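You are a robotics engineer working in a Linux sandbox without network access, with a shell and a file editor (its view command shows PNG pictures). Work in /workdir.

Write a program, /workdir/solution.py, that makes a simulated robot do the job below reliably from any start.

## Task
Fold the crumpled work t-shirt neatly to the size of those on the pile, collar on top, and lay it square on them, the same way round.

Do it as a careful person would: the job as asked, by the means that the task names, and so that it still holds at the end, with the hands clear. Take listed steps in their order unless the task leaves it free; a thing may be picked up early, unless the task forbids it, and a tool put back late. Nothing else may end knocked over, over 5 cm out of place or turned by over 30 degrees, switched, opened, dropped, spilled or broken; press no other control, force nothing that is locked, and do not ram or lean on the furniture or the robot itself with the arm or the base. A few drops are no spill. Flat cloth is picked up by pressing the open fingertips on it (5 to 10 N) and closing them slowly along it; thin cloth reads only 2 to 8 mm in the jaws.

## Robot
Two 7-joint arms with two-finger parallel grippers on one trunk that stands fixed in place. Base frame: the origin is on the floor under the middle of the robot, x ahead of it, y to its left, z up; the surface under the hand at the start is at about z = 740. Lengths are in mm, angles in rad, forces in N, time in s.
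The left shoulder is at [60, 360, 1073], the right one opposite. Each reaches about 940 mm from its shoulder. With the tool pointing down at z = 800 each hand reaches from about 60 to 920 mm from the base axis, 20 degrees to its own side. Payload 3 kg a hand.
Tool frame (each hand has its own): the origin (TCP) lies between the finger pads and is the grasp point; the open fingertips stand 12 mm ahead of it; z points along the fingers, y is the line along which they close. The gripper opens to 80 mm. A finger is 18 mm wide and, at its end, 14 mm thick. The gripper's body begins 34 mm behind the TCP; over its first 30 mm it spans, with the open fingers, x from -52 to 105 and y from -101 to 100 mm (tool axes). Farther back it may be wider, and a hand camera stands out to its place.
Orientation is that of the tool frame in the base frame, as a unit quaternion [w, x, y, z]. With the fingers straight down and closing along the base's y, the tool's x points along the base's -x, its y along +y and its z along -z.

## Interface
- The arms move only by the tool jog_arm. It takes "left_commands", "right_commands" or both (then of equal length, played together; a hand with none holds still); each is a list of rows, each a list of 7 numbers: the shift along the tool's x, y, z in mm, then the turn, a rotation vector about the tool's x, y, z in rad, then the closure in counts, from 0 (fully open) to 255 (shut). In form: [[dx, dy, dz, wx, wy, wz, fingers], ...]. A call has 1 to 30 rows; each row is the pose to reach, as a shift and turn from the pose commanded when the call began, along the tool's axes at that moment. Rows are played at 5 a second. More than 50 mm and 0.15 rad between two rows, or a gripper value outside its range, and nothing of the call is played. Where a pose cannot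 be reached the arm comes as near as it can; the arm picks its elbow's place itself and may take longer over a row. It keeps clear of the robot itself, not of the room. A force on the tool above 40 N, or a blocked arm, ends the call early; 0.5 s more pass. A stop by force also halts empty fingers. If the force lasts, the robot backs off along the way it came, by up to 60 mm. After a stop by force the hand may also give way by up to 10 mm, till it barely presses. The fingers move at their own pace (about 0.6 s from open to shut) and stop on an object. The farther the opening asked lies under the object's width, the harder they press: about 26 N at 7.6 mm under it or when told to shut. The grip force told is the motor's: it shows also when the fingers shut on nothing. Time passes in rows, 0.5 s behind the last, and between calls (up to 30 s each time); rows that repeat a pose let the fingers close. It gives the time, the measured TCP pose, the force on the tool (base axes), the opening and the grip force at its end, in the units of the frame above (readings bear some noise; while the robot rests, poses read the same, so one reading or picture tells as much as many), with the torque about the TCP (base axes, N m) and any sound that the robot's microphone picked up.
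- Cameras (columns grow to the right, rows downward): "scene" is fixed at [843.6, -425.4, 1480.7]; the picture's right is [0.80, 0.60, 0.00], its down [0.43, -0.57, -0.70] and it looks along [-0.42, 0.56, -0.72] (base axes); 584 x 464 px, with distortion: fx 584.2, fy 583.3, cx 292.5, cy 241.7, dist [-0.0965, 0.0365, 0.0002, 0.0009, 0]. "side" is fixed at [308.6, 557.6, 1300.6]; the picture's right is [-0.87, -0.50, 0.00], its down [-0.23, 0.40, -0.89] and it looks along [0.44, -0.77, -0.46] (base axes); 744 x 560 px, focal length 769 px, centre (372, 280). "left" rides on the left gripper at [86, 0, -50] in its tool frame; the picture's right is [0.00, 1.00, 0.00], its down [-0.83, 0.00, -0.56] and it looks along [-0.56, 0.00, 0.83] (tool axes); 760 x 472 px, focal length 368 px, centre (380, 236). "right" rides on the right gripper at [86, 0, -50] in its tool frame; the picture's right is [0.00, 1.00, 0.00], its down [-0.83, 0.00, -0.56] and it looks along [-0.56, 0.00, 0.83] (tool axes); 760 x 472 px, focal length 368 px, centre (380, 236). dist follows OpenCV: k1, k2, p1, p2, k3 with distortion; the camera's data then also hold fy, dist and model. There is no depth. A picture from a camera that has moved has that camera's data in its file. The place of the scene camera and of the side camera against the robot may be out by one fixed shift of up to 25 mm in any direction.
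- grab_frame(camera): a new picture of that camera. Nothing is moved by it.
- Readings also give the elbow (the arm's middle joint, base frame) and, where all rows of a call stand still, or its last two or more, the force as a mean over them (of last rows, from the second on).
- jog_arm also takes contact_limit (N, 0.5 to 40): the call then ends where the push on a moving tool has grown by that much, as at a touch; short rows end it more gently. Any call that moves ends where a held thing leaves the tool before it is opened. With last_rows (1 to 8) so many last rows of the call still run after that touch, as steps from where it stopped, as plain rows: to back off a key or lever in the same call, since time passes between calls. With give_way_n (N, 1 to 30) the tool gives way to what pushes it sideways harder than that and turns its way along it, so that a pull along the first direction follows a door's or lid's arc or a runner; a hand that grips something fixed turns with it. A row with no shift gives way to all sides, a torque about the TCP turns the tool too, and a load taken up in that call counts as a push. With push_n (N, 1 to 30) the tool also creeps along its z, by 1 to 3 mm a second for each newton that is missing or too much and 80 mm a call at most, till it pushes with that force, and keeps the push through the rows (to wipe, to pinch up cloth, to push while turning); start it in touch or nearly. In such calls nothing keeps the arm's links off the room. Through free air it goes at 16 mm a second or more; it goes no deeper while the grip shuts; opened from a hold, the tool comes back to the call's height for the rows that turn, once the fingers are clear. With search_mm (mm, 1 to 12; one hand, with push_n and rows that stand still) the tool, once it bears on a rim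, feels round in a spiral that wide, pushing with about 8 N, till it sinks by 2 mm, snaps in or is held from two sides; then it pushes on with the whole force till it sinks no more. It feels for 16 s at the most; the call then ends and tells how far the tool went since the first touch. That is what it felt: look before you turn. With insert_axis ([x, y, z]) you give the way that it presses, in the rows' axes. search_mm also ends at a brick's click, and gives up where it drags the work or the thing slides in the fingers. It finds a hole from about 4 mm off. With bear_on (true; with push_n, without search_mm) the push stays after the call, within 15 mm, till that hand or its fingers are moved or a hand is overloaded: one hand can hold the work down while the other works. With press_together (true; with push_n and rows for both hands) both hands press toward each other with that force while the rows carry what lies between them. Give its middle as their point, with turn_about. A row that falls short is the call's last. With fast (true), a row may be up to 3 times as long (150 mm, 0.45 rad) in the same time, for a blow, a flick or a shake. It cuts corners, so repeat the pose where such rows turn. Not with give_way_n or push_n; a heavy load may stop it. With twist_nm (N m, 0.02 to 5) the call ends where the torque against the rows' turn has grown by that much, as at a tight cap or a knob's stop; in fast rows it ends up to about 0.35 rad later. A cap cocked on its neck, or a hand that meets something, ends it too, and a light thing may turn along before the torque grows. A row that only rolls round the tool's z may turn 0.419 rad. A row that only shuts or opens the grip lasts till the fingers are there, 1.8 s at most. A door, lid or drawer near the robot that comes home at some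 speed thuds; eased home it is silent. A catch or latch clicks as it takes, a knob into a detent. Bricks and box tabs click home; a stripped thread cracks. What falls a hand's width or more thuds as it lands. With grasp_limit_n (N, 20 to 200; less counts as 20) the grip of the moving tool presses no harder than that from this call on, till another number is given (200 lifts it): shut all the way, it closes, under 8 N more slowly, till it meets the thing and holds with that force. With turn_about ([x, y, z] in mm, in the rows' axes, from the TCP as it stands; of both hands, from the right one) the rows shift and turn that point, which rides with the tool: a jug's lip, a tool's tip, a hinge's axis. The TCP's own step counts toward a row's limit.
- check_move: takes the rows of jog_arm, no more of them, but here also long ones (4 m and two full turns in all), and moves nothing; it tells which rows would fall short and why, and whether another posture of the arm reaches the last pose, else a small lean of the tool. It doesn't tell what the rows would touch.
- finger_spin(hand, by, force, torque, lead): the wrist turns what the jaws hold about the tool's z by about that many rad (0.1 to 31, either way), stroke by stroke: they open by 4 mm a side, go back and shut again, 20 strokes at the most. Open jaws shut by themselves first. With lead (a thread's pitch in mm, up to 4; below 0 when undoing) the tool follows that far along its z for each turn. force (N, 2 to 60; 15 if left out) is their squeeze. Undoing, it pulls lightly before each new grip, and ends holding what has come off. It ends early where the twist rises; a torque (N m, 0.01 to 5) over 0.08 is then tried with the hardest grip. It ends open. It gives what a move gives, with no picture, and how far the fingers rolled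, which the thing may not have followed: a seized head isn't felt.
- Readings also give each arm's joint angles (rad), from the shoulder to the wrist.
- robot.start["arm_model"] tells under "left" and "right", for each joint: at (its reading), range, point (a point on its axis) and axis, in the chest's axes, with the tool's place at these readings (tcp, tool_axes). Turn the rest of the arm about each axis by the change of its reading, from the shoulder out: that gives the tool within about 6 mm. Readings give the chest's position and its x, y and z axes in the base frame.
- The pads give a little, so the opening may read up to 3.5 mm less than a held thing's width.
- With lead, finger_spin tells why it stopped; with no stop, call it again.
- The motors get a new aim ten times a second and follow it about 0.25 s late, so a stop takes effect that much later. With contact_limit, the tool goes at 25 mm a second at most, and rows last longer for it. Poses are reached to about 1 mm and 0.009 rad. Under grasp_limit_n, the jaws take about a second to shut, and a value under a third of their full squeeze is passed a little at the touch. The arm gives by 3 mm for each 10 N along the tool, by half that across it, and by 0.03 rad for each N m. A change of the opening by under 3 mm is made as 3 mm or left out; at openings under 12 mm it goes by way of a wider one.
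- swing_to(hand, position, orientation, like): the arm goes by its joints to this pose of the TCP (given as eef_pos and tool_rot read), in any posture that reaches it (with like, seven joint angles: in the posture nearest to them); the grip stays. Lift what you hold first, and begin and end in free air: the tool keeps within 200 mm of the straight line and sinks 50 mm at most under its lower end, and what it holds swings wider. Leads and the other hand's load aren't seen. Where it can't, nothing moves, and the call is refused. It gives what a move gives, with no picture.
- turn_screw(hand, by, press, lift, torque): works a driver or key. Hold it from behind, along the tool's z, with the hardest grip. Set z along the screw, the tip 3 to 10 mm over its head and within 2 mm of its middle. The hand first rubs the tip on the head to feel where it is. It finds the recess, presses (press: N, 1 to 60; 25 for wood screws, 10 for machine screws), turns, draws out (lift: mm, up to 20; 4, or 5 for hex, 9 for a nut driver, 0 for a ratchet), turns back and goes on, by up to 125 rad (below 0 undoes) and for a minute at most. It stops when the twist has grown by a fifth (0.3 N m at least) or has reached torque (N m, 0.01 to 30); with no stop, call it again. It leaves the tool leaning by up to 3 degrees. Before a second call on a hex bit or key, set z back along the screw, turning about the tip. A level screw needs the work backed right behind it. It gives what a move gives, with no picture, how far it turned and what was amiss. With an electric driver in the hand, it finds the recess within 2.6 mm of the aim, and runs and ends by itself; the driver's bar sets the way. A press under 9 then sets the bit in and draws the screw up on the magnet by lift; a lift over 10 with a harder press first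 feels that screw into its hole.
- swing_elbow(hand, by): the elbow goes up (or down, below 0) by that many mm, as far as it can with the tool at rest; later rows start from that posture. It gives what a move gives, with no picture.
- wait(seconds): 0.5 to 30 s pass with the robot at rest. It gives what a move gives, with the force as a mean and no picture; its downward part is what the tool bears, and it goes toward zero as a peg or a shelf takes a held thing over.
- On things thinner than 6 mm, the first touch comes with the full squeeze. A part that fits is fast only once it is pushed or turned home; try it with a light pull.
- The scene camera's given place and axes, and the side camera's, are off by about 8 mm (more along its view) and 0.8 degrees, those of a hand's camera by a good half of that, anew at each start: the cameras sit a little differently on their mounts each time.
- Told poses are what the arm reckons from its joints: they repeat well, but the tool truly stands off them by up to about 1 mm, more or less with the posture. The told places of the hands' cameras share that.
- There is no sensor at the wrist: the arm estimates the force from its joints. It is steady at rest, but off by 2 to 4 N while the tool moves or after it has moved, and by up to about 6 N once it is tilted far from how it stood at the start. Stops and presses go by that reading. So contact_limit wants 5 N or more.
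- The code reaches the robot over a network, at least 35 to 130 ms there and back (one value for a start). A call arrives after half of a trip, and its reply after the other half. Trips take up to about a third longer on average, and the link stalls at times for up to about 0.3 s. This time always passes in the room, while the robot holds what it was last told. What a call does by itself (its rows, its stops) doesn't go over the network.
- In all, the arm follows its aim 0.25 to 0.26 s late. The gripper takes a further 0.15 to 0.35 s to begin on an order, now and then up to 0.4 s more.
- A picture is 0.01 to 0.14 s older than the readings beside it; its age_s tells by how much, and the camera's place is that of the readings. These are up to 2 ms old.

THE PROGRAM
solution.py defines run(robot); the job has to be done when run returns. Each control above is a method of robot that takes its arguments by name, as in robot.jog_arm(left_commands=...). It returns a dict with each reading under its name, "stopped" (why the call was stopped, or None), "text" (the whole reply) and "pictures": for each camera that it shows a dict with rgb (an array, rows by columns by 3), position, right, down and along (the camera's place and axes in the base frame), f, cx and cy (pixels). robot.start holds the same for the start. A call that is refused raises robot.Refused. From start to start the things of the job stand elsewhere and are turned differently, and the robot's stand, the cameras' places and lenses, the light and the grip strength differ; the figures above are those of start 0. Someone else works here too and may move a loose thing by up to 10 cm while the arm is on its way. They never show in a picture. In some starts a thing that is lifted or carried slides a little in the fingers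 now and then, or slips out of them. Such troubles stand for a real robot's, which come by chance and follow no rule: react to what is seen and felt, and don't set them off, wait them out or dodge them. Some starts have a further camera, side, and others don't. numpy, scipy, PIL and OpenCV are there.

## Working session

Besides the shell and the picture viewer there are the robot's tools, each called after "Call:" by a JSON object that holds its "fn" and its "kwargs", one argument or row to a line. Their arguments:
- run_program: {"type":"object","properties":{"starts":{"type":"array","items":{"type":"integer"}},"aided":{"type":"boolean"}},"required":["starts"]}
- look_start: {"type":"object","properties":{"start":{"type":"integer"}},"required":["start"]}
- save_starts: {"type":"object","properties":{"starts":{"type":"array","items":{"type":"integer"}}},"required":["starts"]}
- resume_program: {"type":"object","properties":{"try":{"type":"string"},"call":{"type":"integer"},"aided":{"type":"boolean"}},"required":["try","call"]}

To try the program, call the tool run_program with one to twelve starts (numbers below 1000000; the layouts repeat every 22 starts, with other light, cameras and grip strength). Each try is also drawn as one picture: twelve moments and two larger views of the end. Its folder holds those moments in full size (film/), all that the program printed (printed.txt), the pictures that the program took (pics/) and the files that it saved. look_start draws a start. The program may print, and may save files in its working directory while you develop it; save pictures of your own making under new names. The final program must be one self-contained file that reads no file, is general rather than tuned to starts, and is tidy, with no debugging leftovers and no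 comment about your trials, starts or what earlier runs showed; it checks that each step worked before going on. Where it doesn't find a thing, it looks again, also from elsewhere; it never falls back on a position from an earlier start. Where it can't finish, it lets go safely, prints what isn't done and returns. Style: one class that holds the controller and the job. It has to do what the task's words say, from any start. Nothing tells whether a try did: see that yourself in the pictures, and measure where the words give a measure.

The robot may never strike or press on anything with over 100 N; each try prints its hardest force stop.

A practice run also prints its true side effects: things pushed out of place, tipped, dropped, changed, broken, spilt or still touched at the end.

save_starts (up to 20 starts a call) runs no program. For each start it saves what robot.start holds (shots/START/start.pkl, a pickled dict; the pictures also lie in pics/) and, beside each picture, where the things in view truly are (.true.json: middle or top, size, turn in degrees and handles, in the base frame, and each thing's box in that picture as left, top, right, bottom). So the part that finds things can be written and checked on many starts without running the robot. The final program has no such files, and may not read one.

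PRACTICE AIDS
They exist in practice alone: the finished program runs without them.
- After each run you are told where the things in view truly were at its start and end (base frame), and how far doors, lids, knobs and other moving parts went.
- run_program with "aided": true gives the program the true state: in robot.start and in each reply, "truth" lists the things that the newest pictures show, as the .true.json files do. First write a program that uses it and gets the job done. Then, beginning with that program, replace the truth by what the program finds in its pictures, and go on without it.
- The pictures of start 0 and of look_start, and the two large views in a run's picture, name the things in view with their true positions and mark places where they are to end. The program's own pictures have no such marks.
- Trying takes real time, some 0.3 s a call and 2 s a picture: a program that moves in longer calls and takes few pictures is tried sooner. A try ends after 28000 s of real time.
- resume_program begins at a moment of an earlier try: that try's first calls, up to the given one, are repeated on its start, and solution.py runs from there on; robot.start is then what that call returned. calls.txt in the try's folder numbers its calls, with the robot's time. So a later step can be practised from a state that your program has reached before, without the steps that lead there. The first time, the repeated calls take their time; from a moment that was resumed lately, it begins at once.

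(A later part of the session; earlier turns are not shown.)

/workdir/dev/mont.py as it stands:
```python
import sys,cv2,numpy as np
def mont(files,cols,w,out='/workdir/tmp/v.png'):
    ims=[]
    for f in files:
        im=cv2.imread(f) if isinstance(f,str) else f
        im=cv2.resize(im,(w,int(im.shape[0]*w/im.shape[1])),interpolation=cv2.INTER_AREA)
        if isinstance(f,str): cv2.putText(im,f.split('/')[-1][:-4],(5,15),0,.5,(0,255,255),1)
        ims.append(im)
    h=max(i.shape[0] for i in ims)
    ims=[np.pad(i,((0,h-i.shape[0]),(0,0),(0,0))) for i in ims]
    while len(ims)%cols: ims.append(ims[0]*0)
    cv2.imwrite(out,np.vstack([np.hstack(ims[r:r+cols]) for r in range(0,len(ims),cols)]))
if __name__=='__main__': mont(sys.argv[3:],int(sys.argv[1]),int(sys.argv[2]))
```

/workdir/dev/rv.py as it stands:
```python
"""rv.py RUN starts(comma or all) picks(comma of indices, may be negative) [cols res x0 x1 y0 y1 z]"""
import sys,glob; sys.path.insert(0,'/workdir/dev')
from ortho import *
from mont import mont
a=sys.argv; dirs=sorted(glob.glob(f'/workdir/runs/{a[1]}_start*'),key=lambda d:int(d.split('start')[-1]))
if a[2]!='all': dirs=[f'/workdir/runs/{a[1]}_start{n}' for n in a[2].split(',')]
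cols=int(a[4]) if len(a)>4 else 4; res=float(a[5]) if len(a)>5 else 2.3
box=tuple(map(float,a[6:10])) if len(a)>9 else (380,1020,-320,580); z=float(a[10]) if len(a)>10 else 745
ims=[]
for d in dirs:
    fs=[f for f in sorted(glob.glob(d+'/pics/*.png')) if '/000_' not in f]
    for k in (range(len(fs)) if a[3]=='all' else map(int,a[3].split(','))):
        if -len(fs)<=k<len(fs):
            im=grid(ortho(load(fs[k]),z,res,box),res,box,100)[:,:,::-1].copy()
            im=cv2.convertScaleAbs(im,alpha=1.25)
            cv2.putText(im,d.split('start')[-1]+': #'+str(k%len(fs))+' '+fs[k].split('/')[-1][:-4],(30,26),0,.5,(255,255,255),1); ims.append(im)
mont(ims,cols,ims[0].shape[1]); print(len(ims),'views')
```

```bash
cd /workdir; for s in 0 6 14 15; do echo == $s; grep -v ' T ' runs/063_start$s/log.txt | sed 's/l:\[[^]]*\] F\[[^]]*\] w[0-9.]* //' | cut -c1-130; done; for s in 7 19 5 13 9 11; do echo == $s; grep 'STROKE\|pile\| P ' runs/063_start$s/log.txt | cut -c1-120; done; python3 dev/rv.py 063 0,6,14,15 all 6 2 500 1050 -750 -200 770
```

```text
== 0
5 pile [[800 -494] -2.46]
5 edge 536 near 498 hem -182
5 mode B
9   . plan r:[585 -484 778] F[-1, -1, 1] w74.0 
12   . plan r:[640 -487 778] F[-2, 0, 0] w74.0 
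13   . drag r:[640 -487 773] F[-5, 0, 11] w74.0 
13 pressed [640 -487 773] [-4.8 0.1 11]
16   . drag r:[544 -483 753] F[8, -1, 9] w74.0 
17   . drag r:[540 -482 807] F[0, 1, -1] w74.0 
20 pile [[835 -494] -1.42]
23   . plan r:[705 -490 794] F[0, 0, 0] w74.0 
25   . drag r:[705 -490 789] F[-4, 1, 7] w74.0 
25 pressed [705 -490 789] [-4.3 1.1 7]
26   . drag r:[674 -489 789] F[8, 0, 10] w74.0 
27   . drag r:[669 -489 842] F[1, 0, -2] w74.0 
30 pile [[832 -494] -1.49]
== 6
5 pile [[822 -452] 1.7]
5 edge 582 near 544 hem -119
5 mode B
9   . plan r:[608 -458 778] F[1, 2, -1] w74.1 
12   . plan r:[662 -457 779] F[0, 2, -2] w74.1 
13   . drag r:[662 -457 772] F[-4, 2, 12] w73.8 
13 pressed [662 -457 772] [-3.6 2.5 12.4]
16   . drag r:[563 -460 747] F[1, 2, 0] w74.1 
17   . drag r:[562 -460 807] F[1, 2, -1] w74.1 
20 pile [[851 -453] 2.9]
24   . plan r:[720 -460 794] F[2, 2, 0] w74.1 
25   . drag r:[721 -460 788] F[-1, 1, 7] w74.1 
25 pressed [721 -460 788] [-0.9 0.7 7.2]
26   . drag r:[689 -461 788] F[9, 3, 7] w73.8 
27   . drag r:[685 -461 842] F[2, 2, 0] w74.1 
30 pile [[845 -454] 2.83]
== 14
5 pile [[823 -522] -1.67]
5 edge 536 near 498 hem -182
5 mode A
9   . plan r:[694 -518 795] F[-1, 1, 0] w74.0 
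10   . drag r:[694 -518 788] F[-3, 3, 7] w74.0 
10 pressed [694 -518 788] [-2.7 2.6 7]
12   . drag r:[666 -517 789] F[-2, -1, 3] w74.0 stopped in row 4 (right hand): the force on the tool passed its limit at 40 N (the
12 JAM
12   . drag r:[666 -516 847] F[0, 0, -1] w74.0 
15 pile [[820 -522] -1.29]
19   . plan r:[691 -519 794] F[0, 1, 2] w74.0 
20   . drag r:[691 -519 787] F[-8, 0, 26] w74.0 
20 pressed [691 -519 787] [-8.2 0.2 26]
21   . drag r:[681 -520 789] F[1, 0, 4] w74.0 stopped in row 4 (right hand): the force on the tool passed its limit at 40 N (the r
21 JAM
22   . drag r:[681 -519 846] F[0, 0, -1] w74.0 
24 pile [[811 -521] -1.15]
== 15
5 pile [[798 -408] 7.76]
5 edge 480 near 475 hem -170
5 mode A
9   . plan r:[670 -426 794] F[-1, 1, 1] w74.0 
10   . drag r:[670 -426 788] F[-2, -1, 7] w74.0 
10 pressed [670 -426 788] [-1.7 -0.9 6.9]
12   . drag r:[632 -431 788] F[0, 1, 9] w73.8 
12   . drag r:[629 -432 843] F[-1, 1, -1] w74.0 
15 pile [[794 -413] 7.52]
19   . plan r:[665 -430 794] F[-1, 0, 2] w74.0 
21   . drag r:[665 -430 787] F[-11, 0, 28] w74.0 
21 pressed [665 -430 787] [-11.1 0.1 28]
22   . drag r:[634 -433 787] F[14, 2, 25] w74.0 
23   . drag r:[626 -434 832] F[-1, 0, -1] w74.0 
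26 pile [[759 -418] 7.34]
== 7
5 pile [[603 -510] -4.32]
10   P [610 -510 769] -95 [760 779]
10   P [615 -525 749] -97 [736 762]
37 STROKE 90 0 7 None 14 JAM 212 z -0.1
41 pile [[613 -295] -1.03]
48 STROKE -90 12 5.5 None 14 JAM 153 z 1.49
52 pile [[615 -445] 0.37]
61 STROKE 90 3 6 None 14 fine 296 z -0.15
64 pile [[612 -149] 2.25]
74 STROKE -90 16 4.5 None 14 fine 295 z -2.52
77 pile [[624 -436] 2.71]
== 19
5 pile [[712 -430] 9.56]
39 STROKE 90 0 7 None 14 fine 280 z -1.1
43 pile [[663 -152] 12.26]
52 STROKE -90 12 5.5 None 14 fine 281 z -1.71
56 pile [[726 -420] 13.28]
65 STROKE 90 3 6 None 14 fine 270 z -1.25
69 pile [[663 -158] 14.79]
78 STROKE -90 16 4.5 None 14 JAM 230 z 2.18
82 pile [[723 -374] 15.09]
== 5
5 pile [[677 -541] 2.26]
39 STROKE 90 0 7 None 14 fine 391 z -0.2
44 pile [[661 -147] 4.78]
55 STROKE -90 12 5.5 None 14 fine 391 z 0.69
59 pile [[697 -531] 5.4]
69 STROKE 90 3 6 None 14 fine 381 z -0.95
74 pile [[659 -153] 6.24]
85 STROKE -90 16 4.5 None 14 fine 382 z 0.08
89 pile [[700 -524] 5.89]
== 13
4 pile [[655 -448] 3.95]
38 STROKE 90 0 7 None 14 JAM 203 z 1.8
42 pile [[635 -243] 6.8]
48 STROKE -90 12 5.5 None 14 JAM 71 z 0.09
52 pile [[646 -311] 7.75]
59 STROKE 90 3 6 None 14 fine 161 z -1.65
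63 pile [[623 -152] 9.24]
71 STROKE -90 16 4.5 None 14 fine 161 z 0.18
75 pile [[649 -306] 9.64]
== 9
4 pile [[684 -398] -5.85]
36 STROKE 90 0 7 None 14 fine 249 z -0.3
40 pile [[706 -147] -2.89]
49 STROKE -90 12 5.5 None 14 fine 248 z -1.81
52 pile [[697 -390] -1.69]
61 STROKE 90 3 6 None 14 fine 241 z -0.15
64 pile [[700 -150] -0.09]
73 STROKE -90 16 4.5 None 14 fine 241 z 0.28
76 pile [[703 -384] 0.72]
== 11
5 pile [[681 -391] -5.16]
39 STROKE 90 0 7 None 14 fine 241 z 1
44 pile [[701 -149] -2.24]
52 STROKE -90 12 5.5 None 14 fine 241 z 0.49
56 pile [[691 -386] -1.54]
65 STROKE 90 3 6 None 14 fine 236 z 0.35
69 pile [[694 -151] 0.08]
77 STROKE -90 16 4.5 None 14 fine 237 z -1.32
81 pile [[692 -382] 0.16]
12 views
```

View /workdir/tmp/v.png

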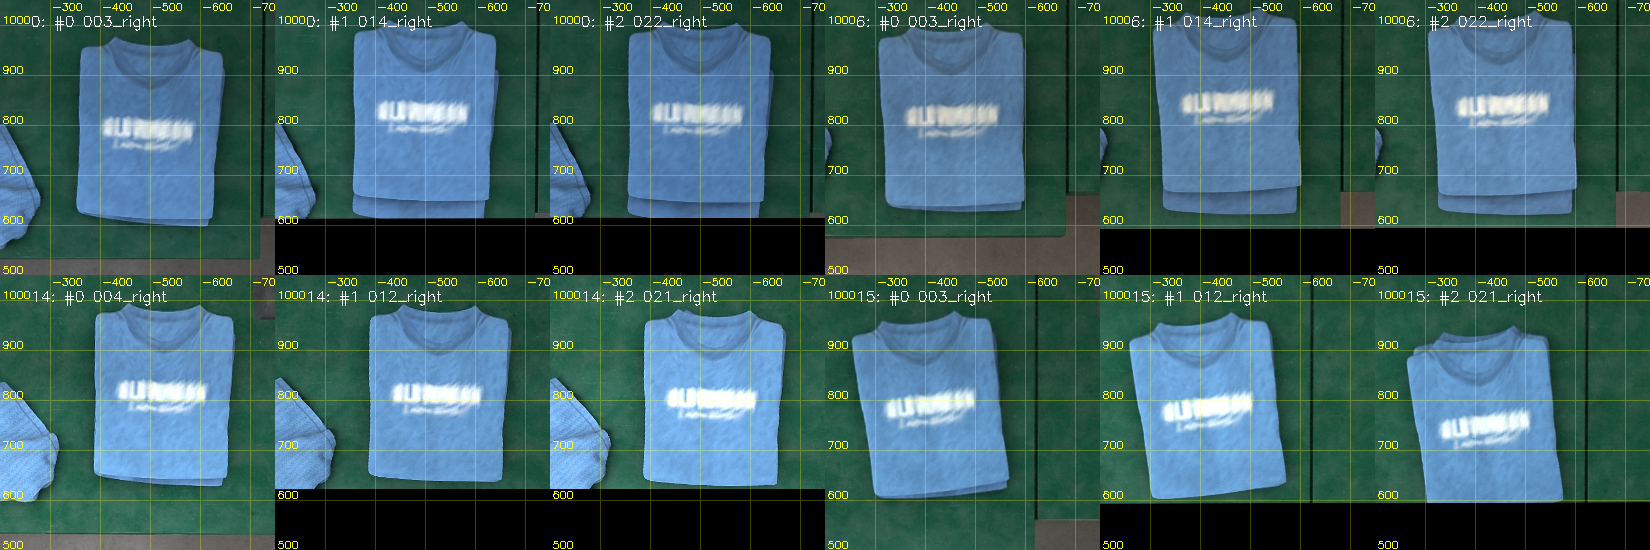

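```bash
cd /workdir; ls runs/061_start18/pics | grep png | tail -8; python3 dev/rv.py 061 18 -3,-1 2 0.7 470 930 -330 70 785
```

```text
160_left.png
162_left.png
165_right.png
173_right.png
180_right.png
183_left.png
199_right.png
2 views
```

View /workdir/tmp/v.png

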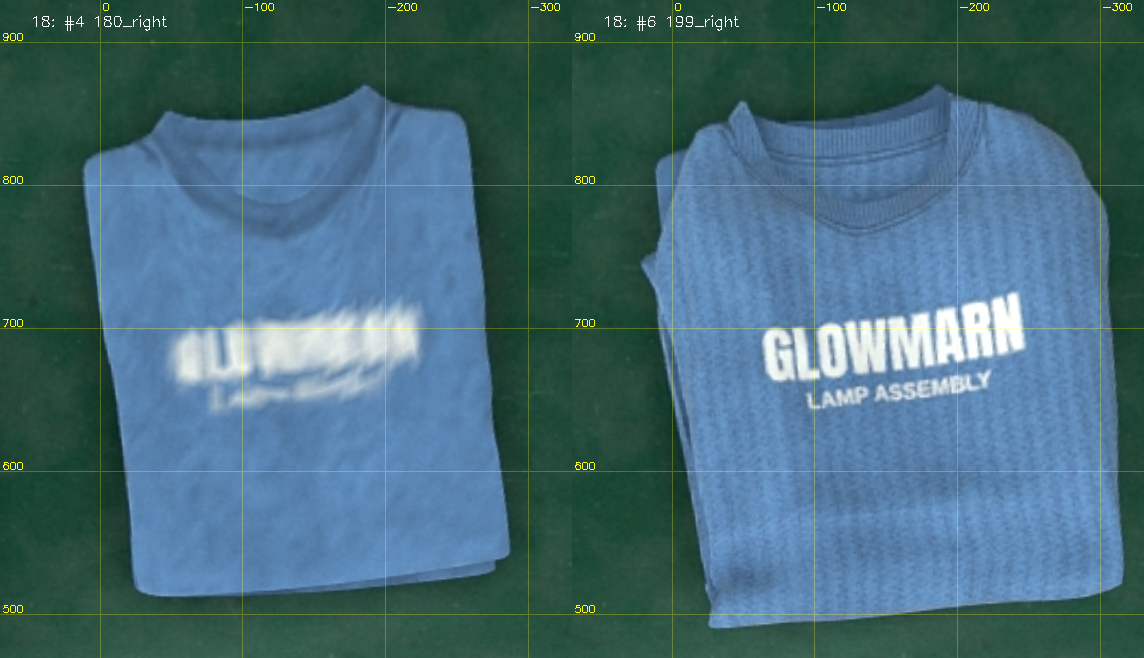

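```bash
cd /workdir; for s in 12 13 14 15 16 17 18 19 20 21 22 23; do echo "== $s"; grep -v '^[0-9]*   [.TP] ' runs/045_start$s/log.txt | grep -v 'pull\|pile\|edge\|^ \|Traceback' | cut -c1-125 | head -34; done | head -330
```

```text
== 12
10 neck [7 None]
10 heap 1 [614 224]
33 tail right [552 167] [551 180]
59 tail left [632 250] [631 239]
99 neck [1.81 [[866 354] [757 466]]]
99 shoulder 100 [882 257]
107 missed [left]
124 TROUBLE the cloth slipped from the left hand
147 neck [7 None]
147 heap 1 [681 223]
171 TROUBLE the lowest point of the shirt was not found
189 neck [7 None]
189 heap 1 [617 186]
216 tail right [488 -80] [490 -68]
242 tail left [586 284] [586 273]
286 neck [0.87 [[868 364] [762 472]]]
286 shoulder 100 [878 266]
294 missed [left]
344 neck [4.31 [[654 474] [528 483]]]
344 marks [579 479] -3.93 [784 432] [929 390] [796 -150] area 233328
344 white 3796
386 neck [2.67 [[710 438] [570 450]]]
386 marks [635 444] -4.81 [840 395] [952 278] [844 -179] area 248436
386 white 0
386 flat [-161 -159 -161 -161 -159] [283 287 209 205 213] [317 -166] [209 -623]
427 missed [left]
TimeoutError: dev limit
== 13
10 neck [7 None]
10 heap 1 [694 360]
33 tail right [574 162] [575 173]
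62 tail left [554 226] [554 215]
107 neck [2 [[834 381] [718 487]]]
107 shoulder 100 [861 286]
157 neck [7 None]
157 TROUBLE the collar does not show on the flat shirt
164 neck [4.92 [[920 -288] [748 -274]]]
164 heap -1 [627 -227]
191 TROUBLE the lowest point of the shirt was not found
210 neck [7 None]
210 heap 1 [603 332]
234 tail right [554 61] [556 74]
260 tail left [580 238] [579 227]
273 missed [left]
286 missed [left]
300 missed [left]
303 TROUBLE the left hand did not catch the cloth
323 neck [7 None]
323 heap 1 [616 234]
348 TROUBLE the lowest point of the shirt was not found
366 package [[598 111] 130 135 99] fill 0.8
372 push [205 [right 93 [0 0] [652 -603] [-0.01 1] 205]]
RuntimeError: a move was stopped: stopped in row 8 (right hand): the force on the tool passed its limit at 40 N (the readings
== 14
10 neck [6.84 [[809 -256] [738 -327]]]
10 heap -1 [618 -265]
38 tail right [572 86] [574 98]
65 tail left [644 186] [643 173]
70 TROUBLE a move was stopped: stopped in row 4 (left hand): the force on the tool passed its limit at 40 N (the readings are
95 neck [7 None]
95 heap 1 [689 256]
124 TROUBLE the lowest point of the shirt was not found
142 neck [7 None]
142 heap 1 [742 229]
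166 TROUBLE the lowest point of the shirt was not found
184 neck [6.4 [[660 205] [568 144]]]
184 heap 1 [723 201]
207 TROUBLE the lowest point of the shirt was not found
225 package [[703 99] 62 111 128] fill 0.8
231 push [173 [right 89 [12.9 -5.45] [811 -677] [0.02 1] 305]]
== 15
10 neck [7 None]
10 heap 1 [677 391]
32 tail right [532 180] [532 193]
57 tail left [566 268] [563 255]
102 neck [6.54 [[827 324] [749 456]]]
102 shoulder 100 [860 232]
149 neck [2.89 [[798 450] [670 472]]]
149 marks [724 462] -9.76 [911 374] [936 344] [776 -221] area 261200
149 white 5736
190 neck [0.94 [[664 518] [514 504]]]
190 marks [589 511] 5.31 [790 466] [925 376] [858 -150] area 265204
190 white 0
190 flat [-131 -129 -127 -123 -113] [303 329 265 265 267] [336 -135] [268 -661]
222 missed [left]
230 missed [left]
237 missed [left]
241 TROUBLE the left hand did not catch the cloth
252 neck [0.74 [[666 514] [514 501]]]
252 heap 1 [664 486]
280 tail right [578 18.07] [574 30]
306 tail left [548 186] [546 173]
350 neck [6.98 [[622 505] [484 575]]]
350 shoulder 100 [693 438]
398 neck [7 None]
398 TROUBLE the collar does not show on the flat shirt
406 neck [6.55 [[456 58] [450 -124]]]
406 heap -1 [487 -144]
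427 tail right [550 133] [551 146]
TimeoutError: dev limit
== 16
11 neck [7 None]
11 heap 1 [568 326]
38 tail right [560 158] [556 170]
67 tail left [686 266] [686 255]
108 neck [1.33 [[858 350] [753 462]]]
108 shoulder 100 [869 252]
120 missed [left]
167 neck [7 None]
167 TROUBLE the collar does not show on the flat shirt
175 neck [7 None]
175 heap 1 [518 489]
198 tail right [640 -46] [635 -34]
225 tail left [608 256] [608 245]
263 neck [4.73 [[704 444] [600 543]]]
263 shoulder 100 [751 357]
311 neck [2.51 [[634 523] [480 508]]]
311 marks [559 516] 5.67 [764 481] [929 368] [814 -158] area 274316
311 white 0
327 missed [left]
363 neck [1.57 [[636 504] [478 509]]]
363 marks [561 506] -1.78 [762 453] [922 324] [814 -169] area 267280
363 white 5936
403 neck [1.03 [[642 489] [486 488]]]
403 marks [567 489] 0.41 [766 430] [907 310] [802 -200] area 266100
403 white 0
403 flat [-145 -147 -149 -147 -141] [261 321 235 241 233] [340 -179] [235 -688]
TimeoutError: dev limit
== 17
10 neck [7 None]
10 heap 1 [493 258]
32 tail right [536 180] [535 193]
56 tail left [604 270] [603 259]
96 neck [0.9 [[802 396] [686 498]]]
96 shoulder 100 [829 300]
108 missed [left]
161 neck [4.51 [[752 56] [618 15.3]]]
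161 marks [680 34] 16.79 [858 -32] [905 -76] [917 -234] area 93844
161 TROUBLE the shirt does not lie flat
168 neck [4.61 [[748 58] [616 17.3]]]
168 heap 1 [751 30]
194 tail right [516 2.87] [518 14.29]
223 tail left [590 202] [591 189]
267 neck [5.33 [[574 541] [440 544]]]
267 shoulder 100 [671 519]
320 neck [3.52 [[648 501] [504 500]]]
320 TROUBLE the shirt has not the shape that was expected
328 neck [3.75 [[646 498] [504 498]]]
328 heap 1 [640 471]
351 tail right [606 -42] [603 -29]
379 tail left [474 142] [477 130]
422 neck [7 None]
422 TROUBLE the collar does not show on the spread shirt
RuntimeError: the collar does not show on the spread shirt

During handling of the above exception, another exception occurred:

TimeoutError: dev limit
== 18
11 neck [7 None]
11 heap 1 [516 257]
37 tail right [574 237] [578 249]
62 tail left [644 250] [641 239]
100 neck [2.97 [[856 356] [750 466]]]
100 shoulder 100 [866 257]
148 neck [3.62 [[662 502] [526 495]]]
148 marks [587 498] 2.88 [790 456] [945 364] [816 -158] area 257416
148 white 5056
188 neck [1.11 [[660 473] [512 466]]]
188 marks [585 469] 2.75 [784 416] [919 326] [815 -208] area 263580
188 white 0
188 flat [-145 -147 -149 -145 -141] [273 323 243 241 235] [334 -143] [230 -677]
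219 missed [left]
226 missed [left]
238 far fold 438 719 {left:[771 387] right:[801 -192]} [[692 406 769] [602 -211 769]]
250 strip -208 464 [[442 706] [442 710] [438 706] [436 700] [442 684] [446 674]]
254 swing refused right [465 -175 877] 10 [4.92 0.87]
257 TROUBLE the right hand did not reach [ 465. -175.  877.]
268 neck [0.59 [[666 460] [514 464]]]
268 heap 1 [513 438]
291 tail right [650 20] [648 32]
320 tail left [586 206] [585 195]
364 neck [7 None]
364 TROUBLE the collar does not show on the spread shirt
374 neck [7 None]
374 heap 1 [474 531]
398 tail right [600 -46] [596 -34]
426 tail left [524 212] [522 201]
TimeoutError: dev limit
== 19
11 neck [7 None]
11 heap 1 [592 356]
38 tail right [538 168] [539 181]
64 tail left [582 254] [584 243]
106 neck [2.07 [[838 379] [722 487]]]
106 shoulder 100 [856 284]
115 missed [left]
132 TROUBLE the cloth slipped from the left hand
154 neck [6.73 [[741 40] [673 172]]]
154 heap 1 [542 242]
181 tail right [520 218] [521 230]
210 tail left [586 286] [587 272]
249 neck [7 None]
249 TROUBLE the collar does not show on the spread shirt
259 neck [1.83 [[856 -17.1] [738 -111]]]
259 heap -1 [453 -173]
286 tail right [582 103] [584 116]
310 tail left [662 274] [662 262]
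351 neck [1.56 [[736 438] [614 534]]]
351 shoulder 100 [774 344]
398 neck [1.41 [[652 516] [500 506]]]
398 marks [577 511] 3.69 [776 456] [873 400] [518 -154] area 146404
398 TROUBLE the shirt does not lie flat
406 neck [1.28 [[650 513] [500 504]]]
406 heap 1 [649 486]
TimeoutError: dev limit
== 20
10 neck [7 None]
10 heap 1 [672 353]
33 tail right [592 218] [594 231]
57 tail left [576 264] [573 252]
97 neck [3.02 [[868 365] [752 474]]]
97 shoulder 100 [890 268]
114 TROUBLE the cloth slipped from the left hand
136 neck [3.5 [[806 136] [727 10.03]]]
136 heap 1 [700 246]
160 TROUBLE the lowest point of the shirt was not found
178 neck [7 None]
178 heap 1 [651 221]
204 tail right [546 186] [546 200]
230 tail left [550 238] [551 226]
267 neck [2.49 [[897 338] [789 454]]]
267 shoulder 40 [894 296]
279 missed [left]
328 neck [5.5 [[668 508] [542 496]]]
328 marks [593 500] 5.44 [798 463] [958 372] [827 -166] area 246848
328 white 2340
370 neck [1.68 [[698 506] [550 500]]]
370 marks [623 503] 2.33 [824 451] [965 350] [886 -199] area 289580
370 white 0
370 flat [-147 -149 -151 -151 -143] [287 333 263 265 263] [342 -153] [263 -702]
413 neck [2.06 [[678 518] [528 527]]]
413 marks [603 522] -3.54 [806 469] [942 362] [852 -163] area 259860
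413 white 5708
TimeoutError: dev limit
== 21
10 neck [1.08 [[806 280] [803 134]]]
10 heap 1 [684 357]
38 tail right [550 172] [552 184]
62 tail left [650 252] [649 241]
103 neck [0.92 [[868 357] [758 463]]]
103 shoulder 100 [889 260]
112 missed [left]
161 neck [7 None]
161 TROUBLE the collar does not show on the flat shirt
169 neck [7 None]
169 heap 1 [541 487]
181 TROUBLE a move was stopped: stopped in row 11 (left hand): the held thing left the tool; the commanded pose is now the me
190 neck [6.19 [[696 424] [568 430]]]
190 heap 1 [565 406]
217 tail right [628 48] [632 60]
242 tail left [592 260] [591 250]
281 neck [4.53 [[740 432] [604 540]]]
281 shoulder 100 [783 341]
324 neck [1.63 [[638 528] [490 515]]]
324 marks [563 521] 4.89 [770 495] [943 398] [850 -133] area 261788
324 white 0
366 neck [1.42 [[666 491] [520 499]]]
366 marks [591 495] -3.04 [790 436] [948 320] [786 -195] area 256004
366 white 5980
411 neck [1.4 [[668 494] [518 499]]]
411 marks [593 496] -1.78 [796 444] [944 316] [840 -168] area 257716
411 white 0
411 flat [-127 -127 -129 -127 -127] [269 325 237 239 247] [351 -180] [247 -664]
TimeoutError: dev limit
== 22
11 neck [7 None]
11 heap 1 [727 295]
32 tail right [592 180] [591 193]
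56 tail left [608 246] [609 235]
97 neck [6.12 [[864 314] [789 452]]]
97 shoulder 100 [889 220]
142 neck [0.68 [[794 442] [644 476]]]
142 marks [721 459] -12.6 [904 363] [951 296] [744 -183] area 217216
142 white 4632
181 neck [1.89 [[682 482] [536 476]]]
181 marks [607 479] 2.51 [808 431] [939 338] [876 -181] area 251824
181 white 0
181 flat [-113 -103 -125 -107 -101] [297 339 267 269 269] [332 -141] [269 -660]
223 neck [1.38 [[644 502] [500 506]]]
223 marks [569 504] -1.51 [770 447] [920 334] [810 -172] area 216448
223 white 2708
265 neck [0.79 [[704 508] [554 498]]]
265 marks [629 503] 3.74 [828 450] [931 368] [870 -146] area 248584
265 white 0
265 flat [-137 -131 -123 -123 -123] [257 309 239 243 245] [302 -135] [241 -649]
295 missed [left]
297 TROUBLE a move was stopped: stopped in row 1 (left hand): the force on the tool passed its limit at 40 N (the readings ar
307 neck [0.75 [[702 506] [554 496]]]
307 heap 1 [699 479]
334 tail right [658 32] [652 44]
363 tail left [672 254] [671 244]
401 neck [7 None]
401 TROUBLE the collar does not show on the spread shirt
410 neck [7 None]
410 heap 1 [549 526]
TimeoutError: dev limit
== 23
10 neck [7 None]
10 heap 1 [583 276]
32 tail right [530 168] [527 180]
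45 TROUBLE a move was stopped: stopped in row 3 (right hand): the held thing left the tool; the commanded pose is now the mea
63 neck [7 None]
63 heap 1 [553 240]
90 tail right [644 92] [645 103]
113 tail left [620 212] [616 199]
151 neck [7 None]
151 TROUBLE the collar does not show on the spread shirt
160 neck [1.92 [[773 110] [699 -26]]]
160 heap -1 [457 -168]
185 tail right [594 40] [591 53]
214 tail left [548 248] [548 236]
254 neck [3.17 [[856 367] [742 479]]]
254 shoulder 100 [868 269]
300 neck [3.99 [[638 520] [498 516]]]
300 marks [563 518] 1.57 [766 472] [937 380] [794 -163] area 268572
300 white 3932
340 neck [0.97 [[640 490] [486 495]]]
340 marks [565 492] -1.81 [764 434] [926 304] [784 -214] area 270516
```

```bash
cd /workdir; cat dev/pinches.py; cat dev/pv.py; python3 dev/pinches.py 045 2>&1 | head -150 | cut -c1-150
```

```text
import sys,glob,re
import numpy as np
rows=[]
for d in sorted(glob.glob(f'/workdir/runs/{sys.argv[1]}_start*'),key=lambda d:int(d.split('start')[-1])):
    L=open(d+'/log.txt').read().splitlines(); ctx=''
    M=[]
    for l in L:
        m=re.match(r'(\d+)   \. (\S+) l:\[(.*?)\] F\[(.*?)\] w(\S+) r:\[(.*?)\] F\[(.*?)\] w(\S+)',l)
        if m: M.append((int(m[1]),m[2],{'l':(m[3],m[4],float(m[5])),'r':(m[6],m[7],float(m[8]))},ctx))
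        elif re.match(r'\d+ (heap|tail|shoulder|marks|flat|strip|package)',l): ctx=l.split()[1]
    for i in range(1,len(M)):
        for h in 'lr':
            if M[i][1]=='pinch' and M[i-1][2][h][2]>25 and M[i][2][h][2]<20:
                later=[]
                for j in range(i+1,len(M)):
                    if M[j][2][h][2]>20: break
                    later.append(M[j][2][h][2])
                rows.append((M[i][3],h,d.split('start')[-1],M[i][0],M[i][2][h][0],M[i-1][2][h][1],M[i][2][h][2],min(later) if later else None))
for r in sorted(rows,key=lambda r:r[:2]):
    if len(sys.argv)<3 or r[0] in sys.argv[2:]: print(*r)
"""pv.py RUN start:time[,start:time...] [cols res x0 x1 y0 y1 z] : the last look at or before each sim time"""
import sys,glob,re; sys.path.insert(0,'/workdir/dev')
from ortho import *
from mont import mont
a=sys.argv
cols=int(a[3]) if len(a)>3 else 4; res=float(a[4]) if len(a)>4 else 2.6
box=tuple(map(float,a[5:9])) if len(a)>8 else (350,1030,-320,600); z=float(a[9]) if len(a)>9 else 745
ims=[]
for it in a[2].split(','):
    n,t=it.split(':'); d=f'/workdir/runs/{a[1]}_start{n}'
    times=[float(l.split()[1]) for l in open(d+'/calls.txt') if 'grab_frame' in l]
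    fs=[f for f in sorted(glob.glob(d+'/pics/*.png')) if '/000_' not in f]
    fs=[f for f,k in zip(fs,times) if k<=float(t)+1]
    f=fs[-1]; im=grid(ortho(load(f),z,res,box),res,box,100)[:,:,::-1].copy(); im=cv2.convertScaleAbs(im,alpha=1.25)
    cv2.putText(im,f'{n}@{t} '+f.split('/')[-1][:-4],(30,26),0,.5,(255,255,255),1); ims.append(im)
mont(ims,cols,ims[0].shape[1]); print(len(ims),'views')
flat l 12 397 925 274 758 -2, 1, 6 4.1 3.9
flat l 12 427 835 379 754 -2, 2, 6 0.0 None
flat l 15 199 900 370 758 -2, 2, 6 3.2 3.2
flat l 15 222 784 453 753 -2, 0, 3 0.0 None
flat l 15 230 783 446 753 -3, 0, 8 0.0 None
flat l 15 237 778 435 754 -3, -1, 7 0.0 None
flat l 16 412 884 305 756 -2, 2, 6 3.1 3.1
flat l 18 200 895 322 757 -4, -3, 6 4.1 4.1
flat l 18 226 774 396 753 0, -2, 4 0.0 None
flat l 18 238 772 384 756 -2, -2, 7 2.9 1.9
flat l 20 387 819 437 756 0, 1, 7 3.1 2.0
flat l 21 427 918 312 757 -2, 1, 6 3.5 None
flat l 22 197 803 417 755 -3, 0, 8 3.1 2.7
flat l 22 278 908 363 756 -2, -2, 6 2.7 2.7
flat l 22 295 823 436 753 -3, -1, 6 0.0 None
flat l 23 356 758 421 755 -1, 1, 3 0.0 None
flat l 23 368 754 412 755 -2, 1, 4 3.5 3.0
flat r 12 427 830 -161 755 -4, 0, 6 3.9 None
flat r 20 387 871 -181 757 -2, 2, 6 1.7 1.7
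flat r 22 197 862 -163 756 -1, -1, 6 4.3 4.3
flat r 22 295 855 -128 756 -1, 0, 4 3.5 3.5
flat r 23 356 771 -194 755 -4, -4, 8 4.3 4.2
heap l 12 20 616 224 760 -2, 1, 6 7.6 6.9
heap l 12 155 683 225 768 -1, 2, 7 8.1 5.1
heap l 12 203 619 187 755 0, 1, 2 5.3 4.6
heap l 13 19 692 359 756 -1, 0, 2 7.2 6.5
heap l 13 177 628 -225 761 -1, 0, 6 5.3 3.4
heap l 13 220 602 333 756 -1, -2, 3 9.9 8.7
heap l 13 333 618 235 762 0, 0, 5 9.1 7.2
heap l 14 24 615 -266 761 -3, 1, 7 6.8 3.4
heap l 14 108 690 257 763 0, 1, 7 6.8 5.0
heap l 14 193 724 202 764 0, 2, 6 8.6 7.2
heap l 15 19 678 391 759 -1, -1, 7 7.4 6.6
heap l 15 265 665 485 755 -1, 1, 8 4.2 3.0
heap l 15 413 487 -146 753 -1, 4, 6 15.2 3.2
heap l 16 24 568 326 759 -3, 2, 5 7.4 6.8
heap l 16 185 517 489 756 0, 1, 2 1.9 1.9
heap l 17 19 493 258 760 0, -1, 4 8.4 8.0
heap l 17 182 752 29 755 -1, 2, 4 6.8 2.8
heap l 17 337 641 471 756 -1, -1, 2 2.4 2.4
heap l 18 24 517 258 760 0, 0, 4 7.9 7.0
heap l 18 278 513 437 756 0, 0, 0 2.4 2.4
heap l 18 384 475 530 757 0, -1, 5 2.4 2.4
heap l 19 25 594 356 758 -2, 2, 3 8.3 7.4
heap l 19 167 542 242 759 -1, 3, 4 6.7 4.0
heap l 19 272 456 -173 755 0, 2, 5 7.4 4.2
heap l 19 415 650 485 755 0, -1, 7 2.6 2.6
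heap l 20 20 672 353 758 2, -1, 4 6.6 6.1
heap l 20 145 701 248 759 1, 4, 4 7.1 5.1
heap l 20 191 651 221 758 2, 1, 4 5.3 3.4
heap l 21 24 686 357 757 0, -1, 4 8.5 7.6
heap l 21 178 541 486 757 -1, -1, 1 1.6 0.0
heap l 21 204 566 406 756 -1, 0, 3 4.6 3.0
heap l 22 19 728 295 758 -1, -1, 5 7.0 6.6
heap l 22 321 700 479 755 0, 0, 1 3.5 2.3
heap l 22 425 549 526 758 0, -2, 2 4.3 None
heap l 23 19 585 276 758 -1, -1, 3 7.4 6.5
heap l 23 77 553 241 759 -1, 0, 5 6.2 5.3
heap l 23 172 457 -168 759 0, 1, 4 6.6 4.4
marks l 12 359 779 417 756 -3, 3, 7 3.0 2.8
marks l 15 165 905 360 757 -2, 0, 5 3.2 3.1
marks l 16 327 759 467 755 -2, 1, 7 0.0 None
marks l 16 338 757 458 755 -4, 2, 7 2.8 2.5
marks l 16 379 757 438 756 -2, 3, 6 2.5 2.5
marks l 18 163 784 442 756 -3, 0, 6 2.9 2.6
marks l 20 344 792 448 755 0, -2, 6 2.9 2.7
marks l 21 340 765 480 755 -3, 0, 5 3.2 3.0
marks l 21 382 784 421 755 -1, -2, 7 3.7 3.7
marks l 22 157 898 348 756 -4, -1, 8 2.3 2.3
marks l 22 239 765 432 755 -2, -1, 6 2.7 2.7
marks l 23 316 760 458 755 0, 2, 4 2.4 2.4
marks l 23 409 745 446 755 -1, 1, 3 2.8 2.6
marks r 12 359 782 -132 755 -4, -2, 7 2.1 1.8
marks r 15 165 762 -203 755 -2, 1, 5 3.0 3.0
marks r 16 327 802 -142 755 0, -1, 4 4.3 3.1
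marks r 16 379 800 -150 755 -4, -1, 8 2.8 2.8
marks r 18 163 802 -140 755 -3, -3, 8 3.4 3.1
marks r 20 344 813 -148 756 -2, 0, 6 2.7 2.6
marks r 21 340 836 -115 755 -3, -1, 4 4.1 3.9
marks r 21 382 772 -176 754 -3, 1, 5 3.5 3.5
marks r 22 157 730 -165 756 0, -2, 4 2.7 2.7
marks r 22 239 797 -155 756 -1, 0, 5 3.1 2.7
marks r 23 316 780 -146 755 -3, -2, 8 4.1 4.0
marks r 23 409 770 -169 755 -5, -2, 6 4.2 3.7
shoulder l 12 107 882 257 757 -2, 3, 7 0.0 None
shoulder l 12 120 873 255 756 -4, 2, 6 1.6 0.0
shoulder l 12 294 878 265 757 -4, 3, 7 0.0 None
shoulder l 12 308 869 265 756 -5, 1, 6 2.3 1.8
shoulder l 13 120 862 285 756 -3, 0, 5 1.5 1.1
shoulder l 15 115 861 232 756 -4, 0, 8 2.5 2.3
shoulder l 15 363 694 436 757 -2, -1, 6 2.5 2.2
shoulder l 16 120 869 252 756 -2, 2, 4 0.0 None
shoulder l 16 133 861 251 756 -1, 1, 5 2.2 1.9
shoulder l 16 275 752 356 755 -3, 1, 6 1.9 1.9
shoulder l 17 108 830 299 756 -6, 0, 6 0.4 None
shoulder l 17 120 821 296 756 -5, -1, 6 1.6 0.8
shoulder l 17 280 671 517 756 -2, 0, 3 3.2 2.8
shoulder l 18 113 866 257 756 -3, -1, 6 2.4 2.2
shoulder l 19 115 856 282 755 -2, 1, 5 0.0 None
shoulder l 19 128 848 282 755 -4, 0, 6 1.8 0.0
shoulder l 19 363 774 343 755 -2, 2, 4 2.9 2.6
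shoulder l 20 110 889 266 757 0, 1, 6 1.7 0.0
shoulder l 20 279 893 294 757 -2, 1, 6 0.0 None
shoulder l 20 291 885 294 757 -3, -1, 6 2.7 1.7
shoulder l 21 112 889 258 756 -1, 1, 3 0.0 None
shoulder l 21 125 880 257 756 -1, 1, 5 1.8 1.8
shoulder l 21 290 784 339 755 -4, 0, 7 3.0 2.8
shoulder l 22 110 888 219 757 -3, 0, 5 2.7 2.7
shoulder l 23 266 868 269 756 -3, 1, 6 3.2 2.3
tail l 12 67 632 238 754 -1, 2, 10 2.1 1.8
tail l 12 254 588 273 754 -2, 2, 6 3.7 3.0
tail l 13 74 555 216 755 -4, -1, 8 3.0 3.0
tail l 13 273 580 227 757 -2, 0, 6 0.0 None
tail l 13 286 581 219 758 -3, -2, 7 0.0 None
tail l 13 300 581 210 759 -4, 0, 7 0.0 None
tail l 15 65 562 256 754 0, -1, 2 16.6 3.8
tail l 15 318 546 173 754 0, 1, 2 3.5 3.2
tail l 16 79 686 256 755 -2, 2, 7 2.5 2.5
tail l 16 233 608 246 755 -3, 2, 8 2.5 2.2
tail l 17 64 603 261 756 -1, 0, 5 3.2 2.4
tail l 17 236 592 189 754 1, 0, 2 3.6 3.2
tail l 17 388 478 130 756 0, -1, 4 3.2 2.8
tail l 18 69 641 239 756 0, 1, 5 2.4 2.4
tail l 18 332 586 195 757 -1, 2, 6 7.7 4.3
tail l 19 72 585 243 754 0, 0, 2 2.7 2.6
tail l 19 218 588 273 754 -1, 3, 4 2.7 2.6
tail l 19 319 661 263 753 0, 1, 4 3.8 3.5
tail l 20 65 573 253 755 -1, 0, 8 3.2 3.2
tail l 20 238 551 227 755 3, 0, 4 2.2 2.0
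tail l 21 72 650 240 755 -1, 2, 8 2.1 2.1
tail l 21 250 592 250 755 -5, 0, 10 2.1 2.1
tail l 22 64 609 235 754 -2, 0, 7 3.5 3.1
tail l 22 370 673 244 755 -3, 0, 8 2.3 2.0
tail l 23 120 617 200 755 0, 1, 4 2.6 2.6
tail l 23 222 548 237 754 1, -1, 4 3.6 3.3
tail r 12 41 553 181 755 -4, -6, 9 3.2 3.0
tail r 12 224 492 -68 754 -3, 0, 9 2.8 2.3
tail r 13 45 576 174 755 -4, -1, 7 3.8 3.4
tail r 13 243 558 73 755 0, 0, 2 3.0 3.0
tail r 14 46 576 98 755 -1, 1, 2 6.0 4.8
tail r 15 40 532 193 754 -4, 0, 2 3.4 2.7
tail r 15 288 574 30 756 0, -5, 6 2.3 2.3
tail r 16 50 556 170 754 0, 1, 6 3.4 2.8
tail r 16 206 636 -34 754 1, 0, 3 3.1 2.8
tail r 17 39 535 195 754 0, 0, 3 3.2 2.8
tail r 17 206 520 14 754 -1, -3, 5 4.0 3.6
tail r 17 363 603 -30 754 0, 0, 2 3.2 2.8
tail r 18 45 579 250 754 -2, -6, 7 3.4 2.6
tail r 18 303 648 32 754 -2, -2, 8 2.4 2.2
tail r 18 409 596 -35 754 -1, 0, 3 2.4 2.4
```

```bash
cd /workdir; python3 dev/pv.py 045 12:99,16:108,21:103,20:97,13:157,16:167,21:161,17:161,15:190,18:188,22:265,19:398 4 2.3
```

```text
12 views
```

View /workdir/tmp/v.png

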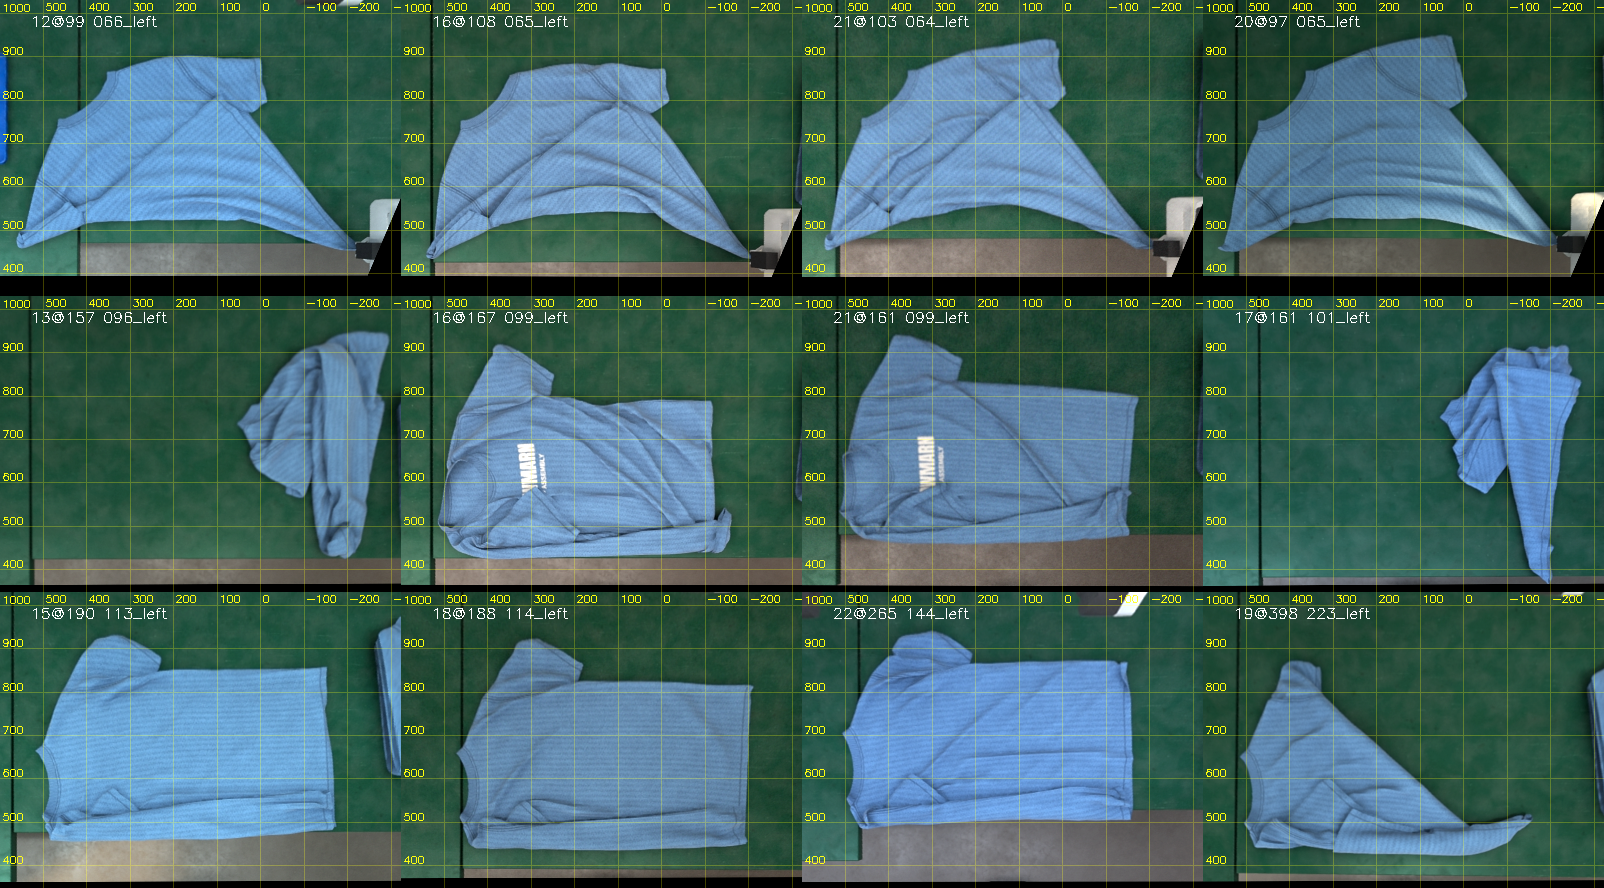

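```bash
cd /workdir; python3 dev/pv.py 045 18:364,19:249,22:401,23:151,17:422,15:350,17:267,19:351,12:147,14:95,20:136,15:398 4 2.3
```

```text
12 views
```

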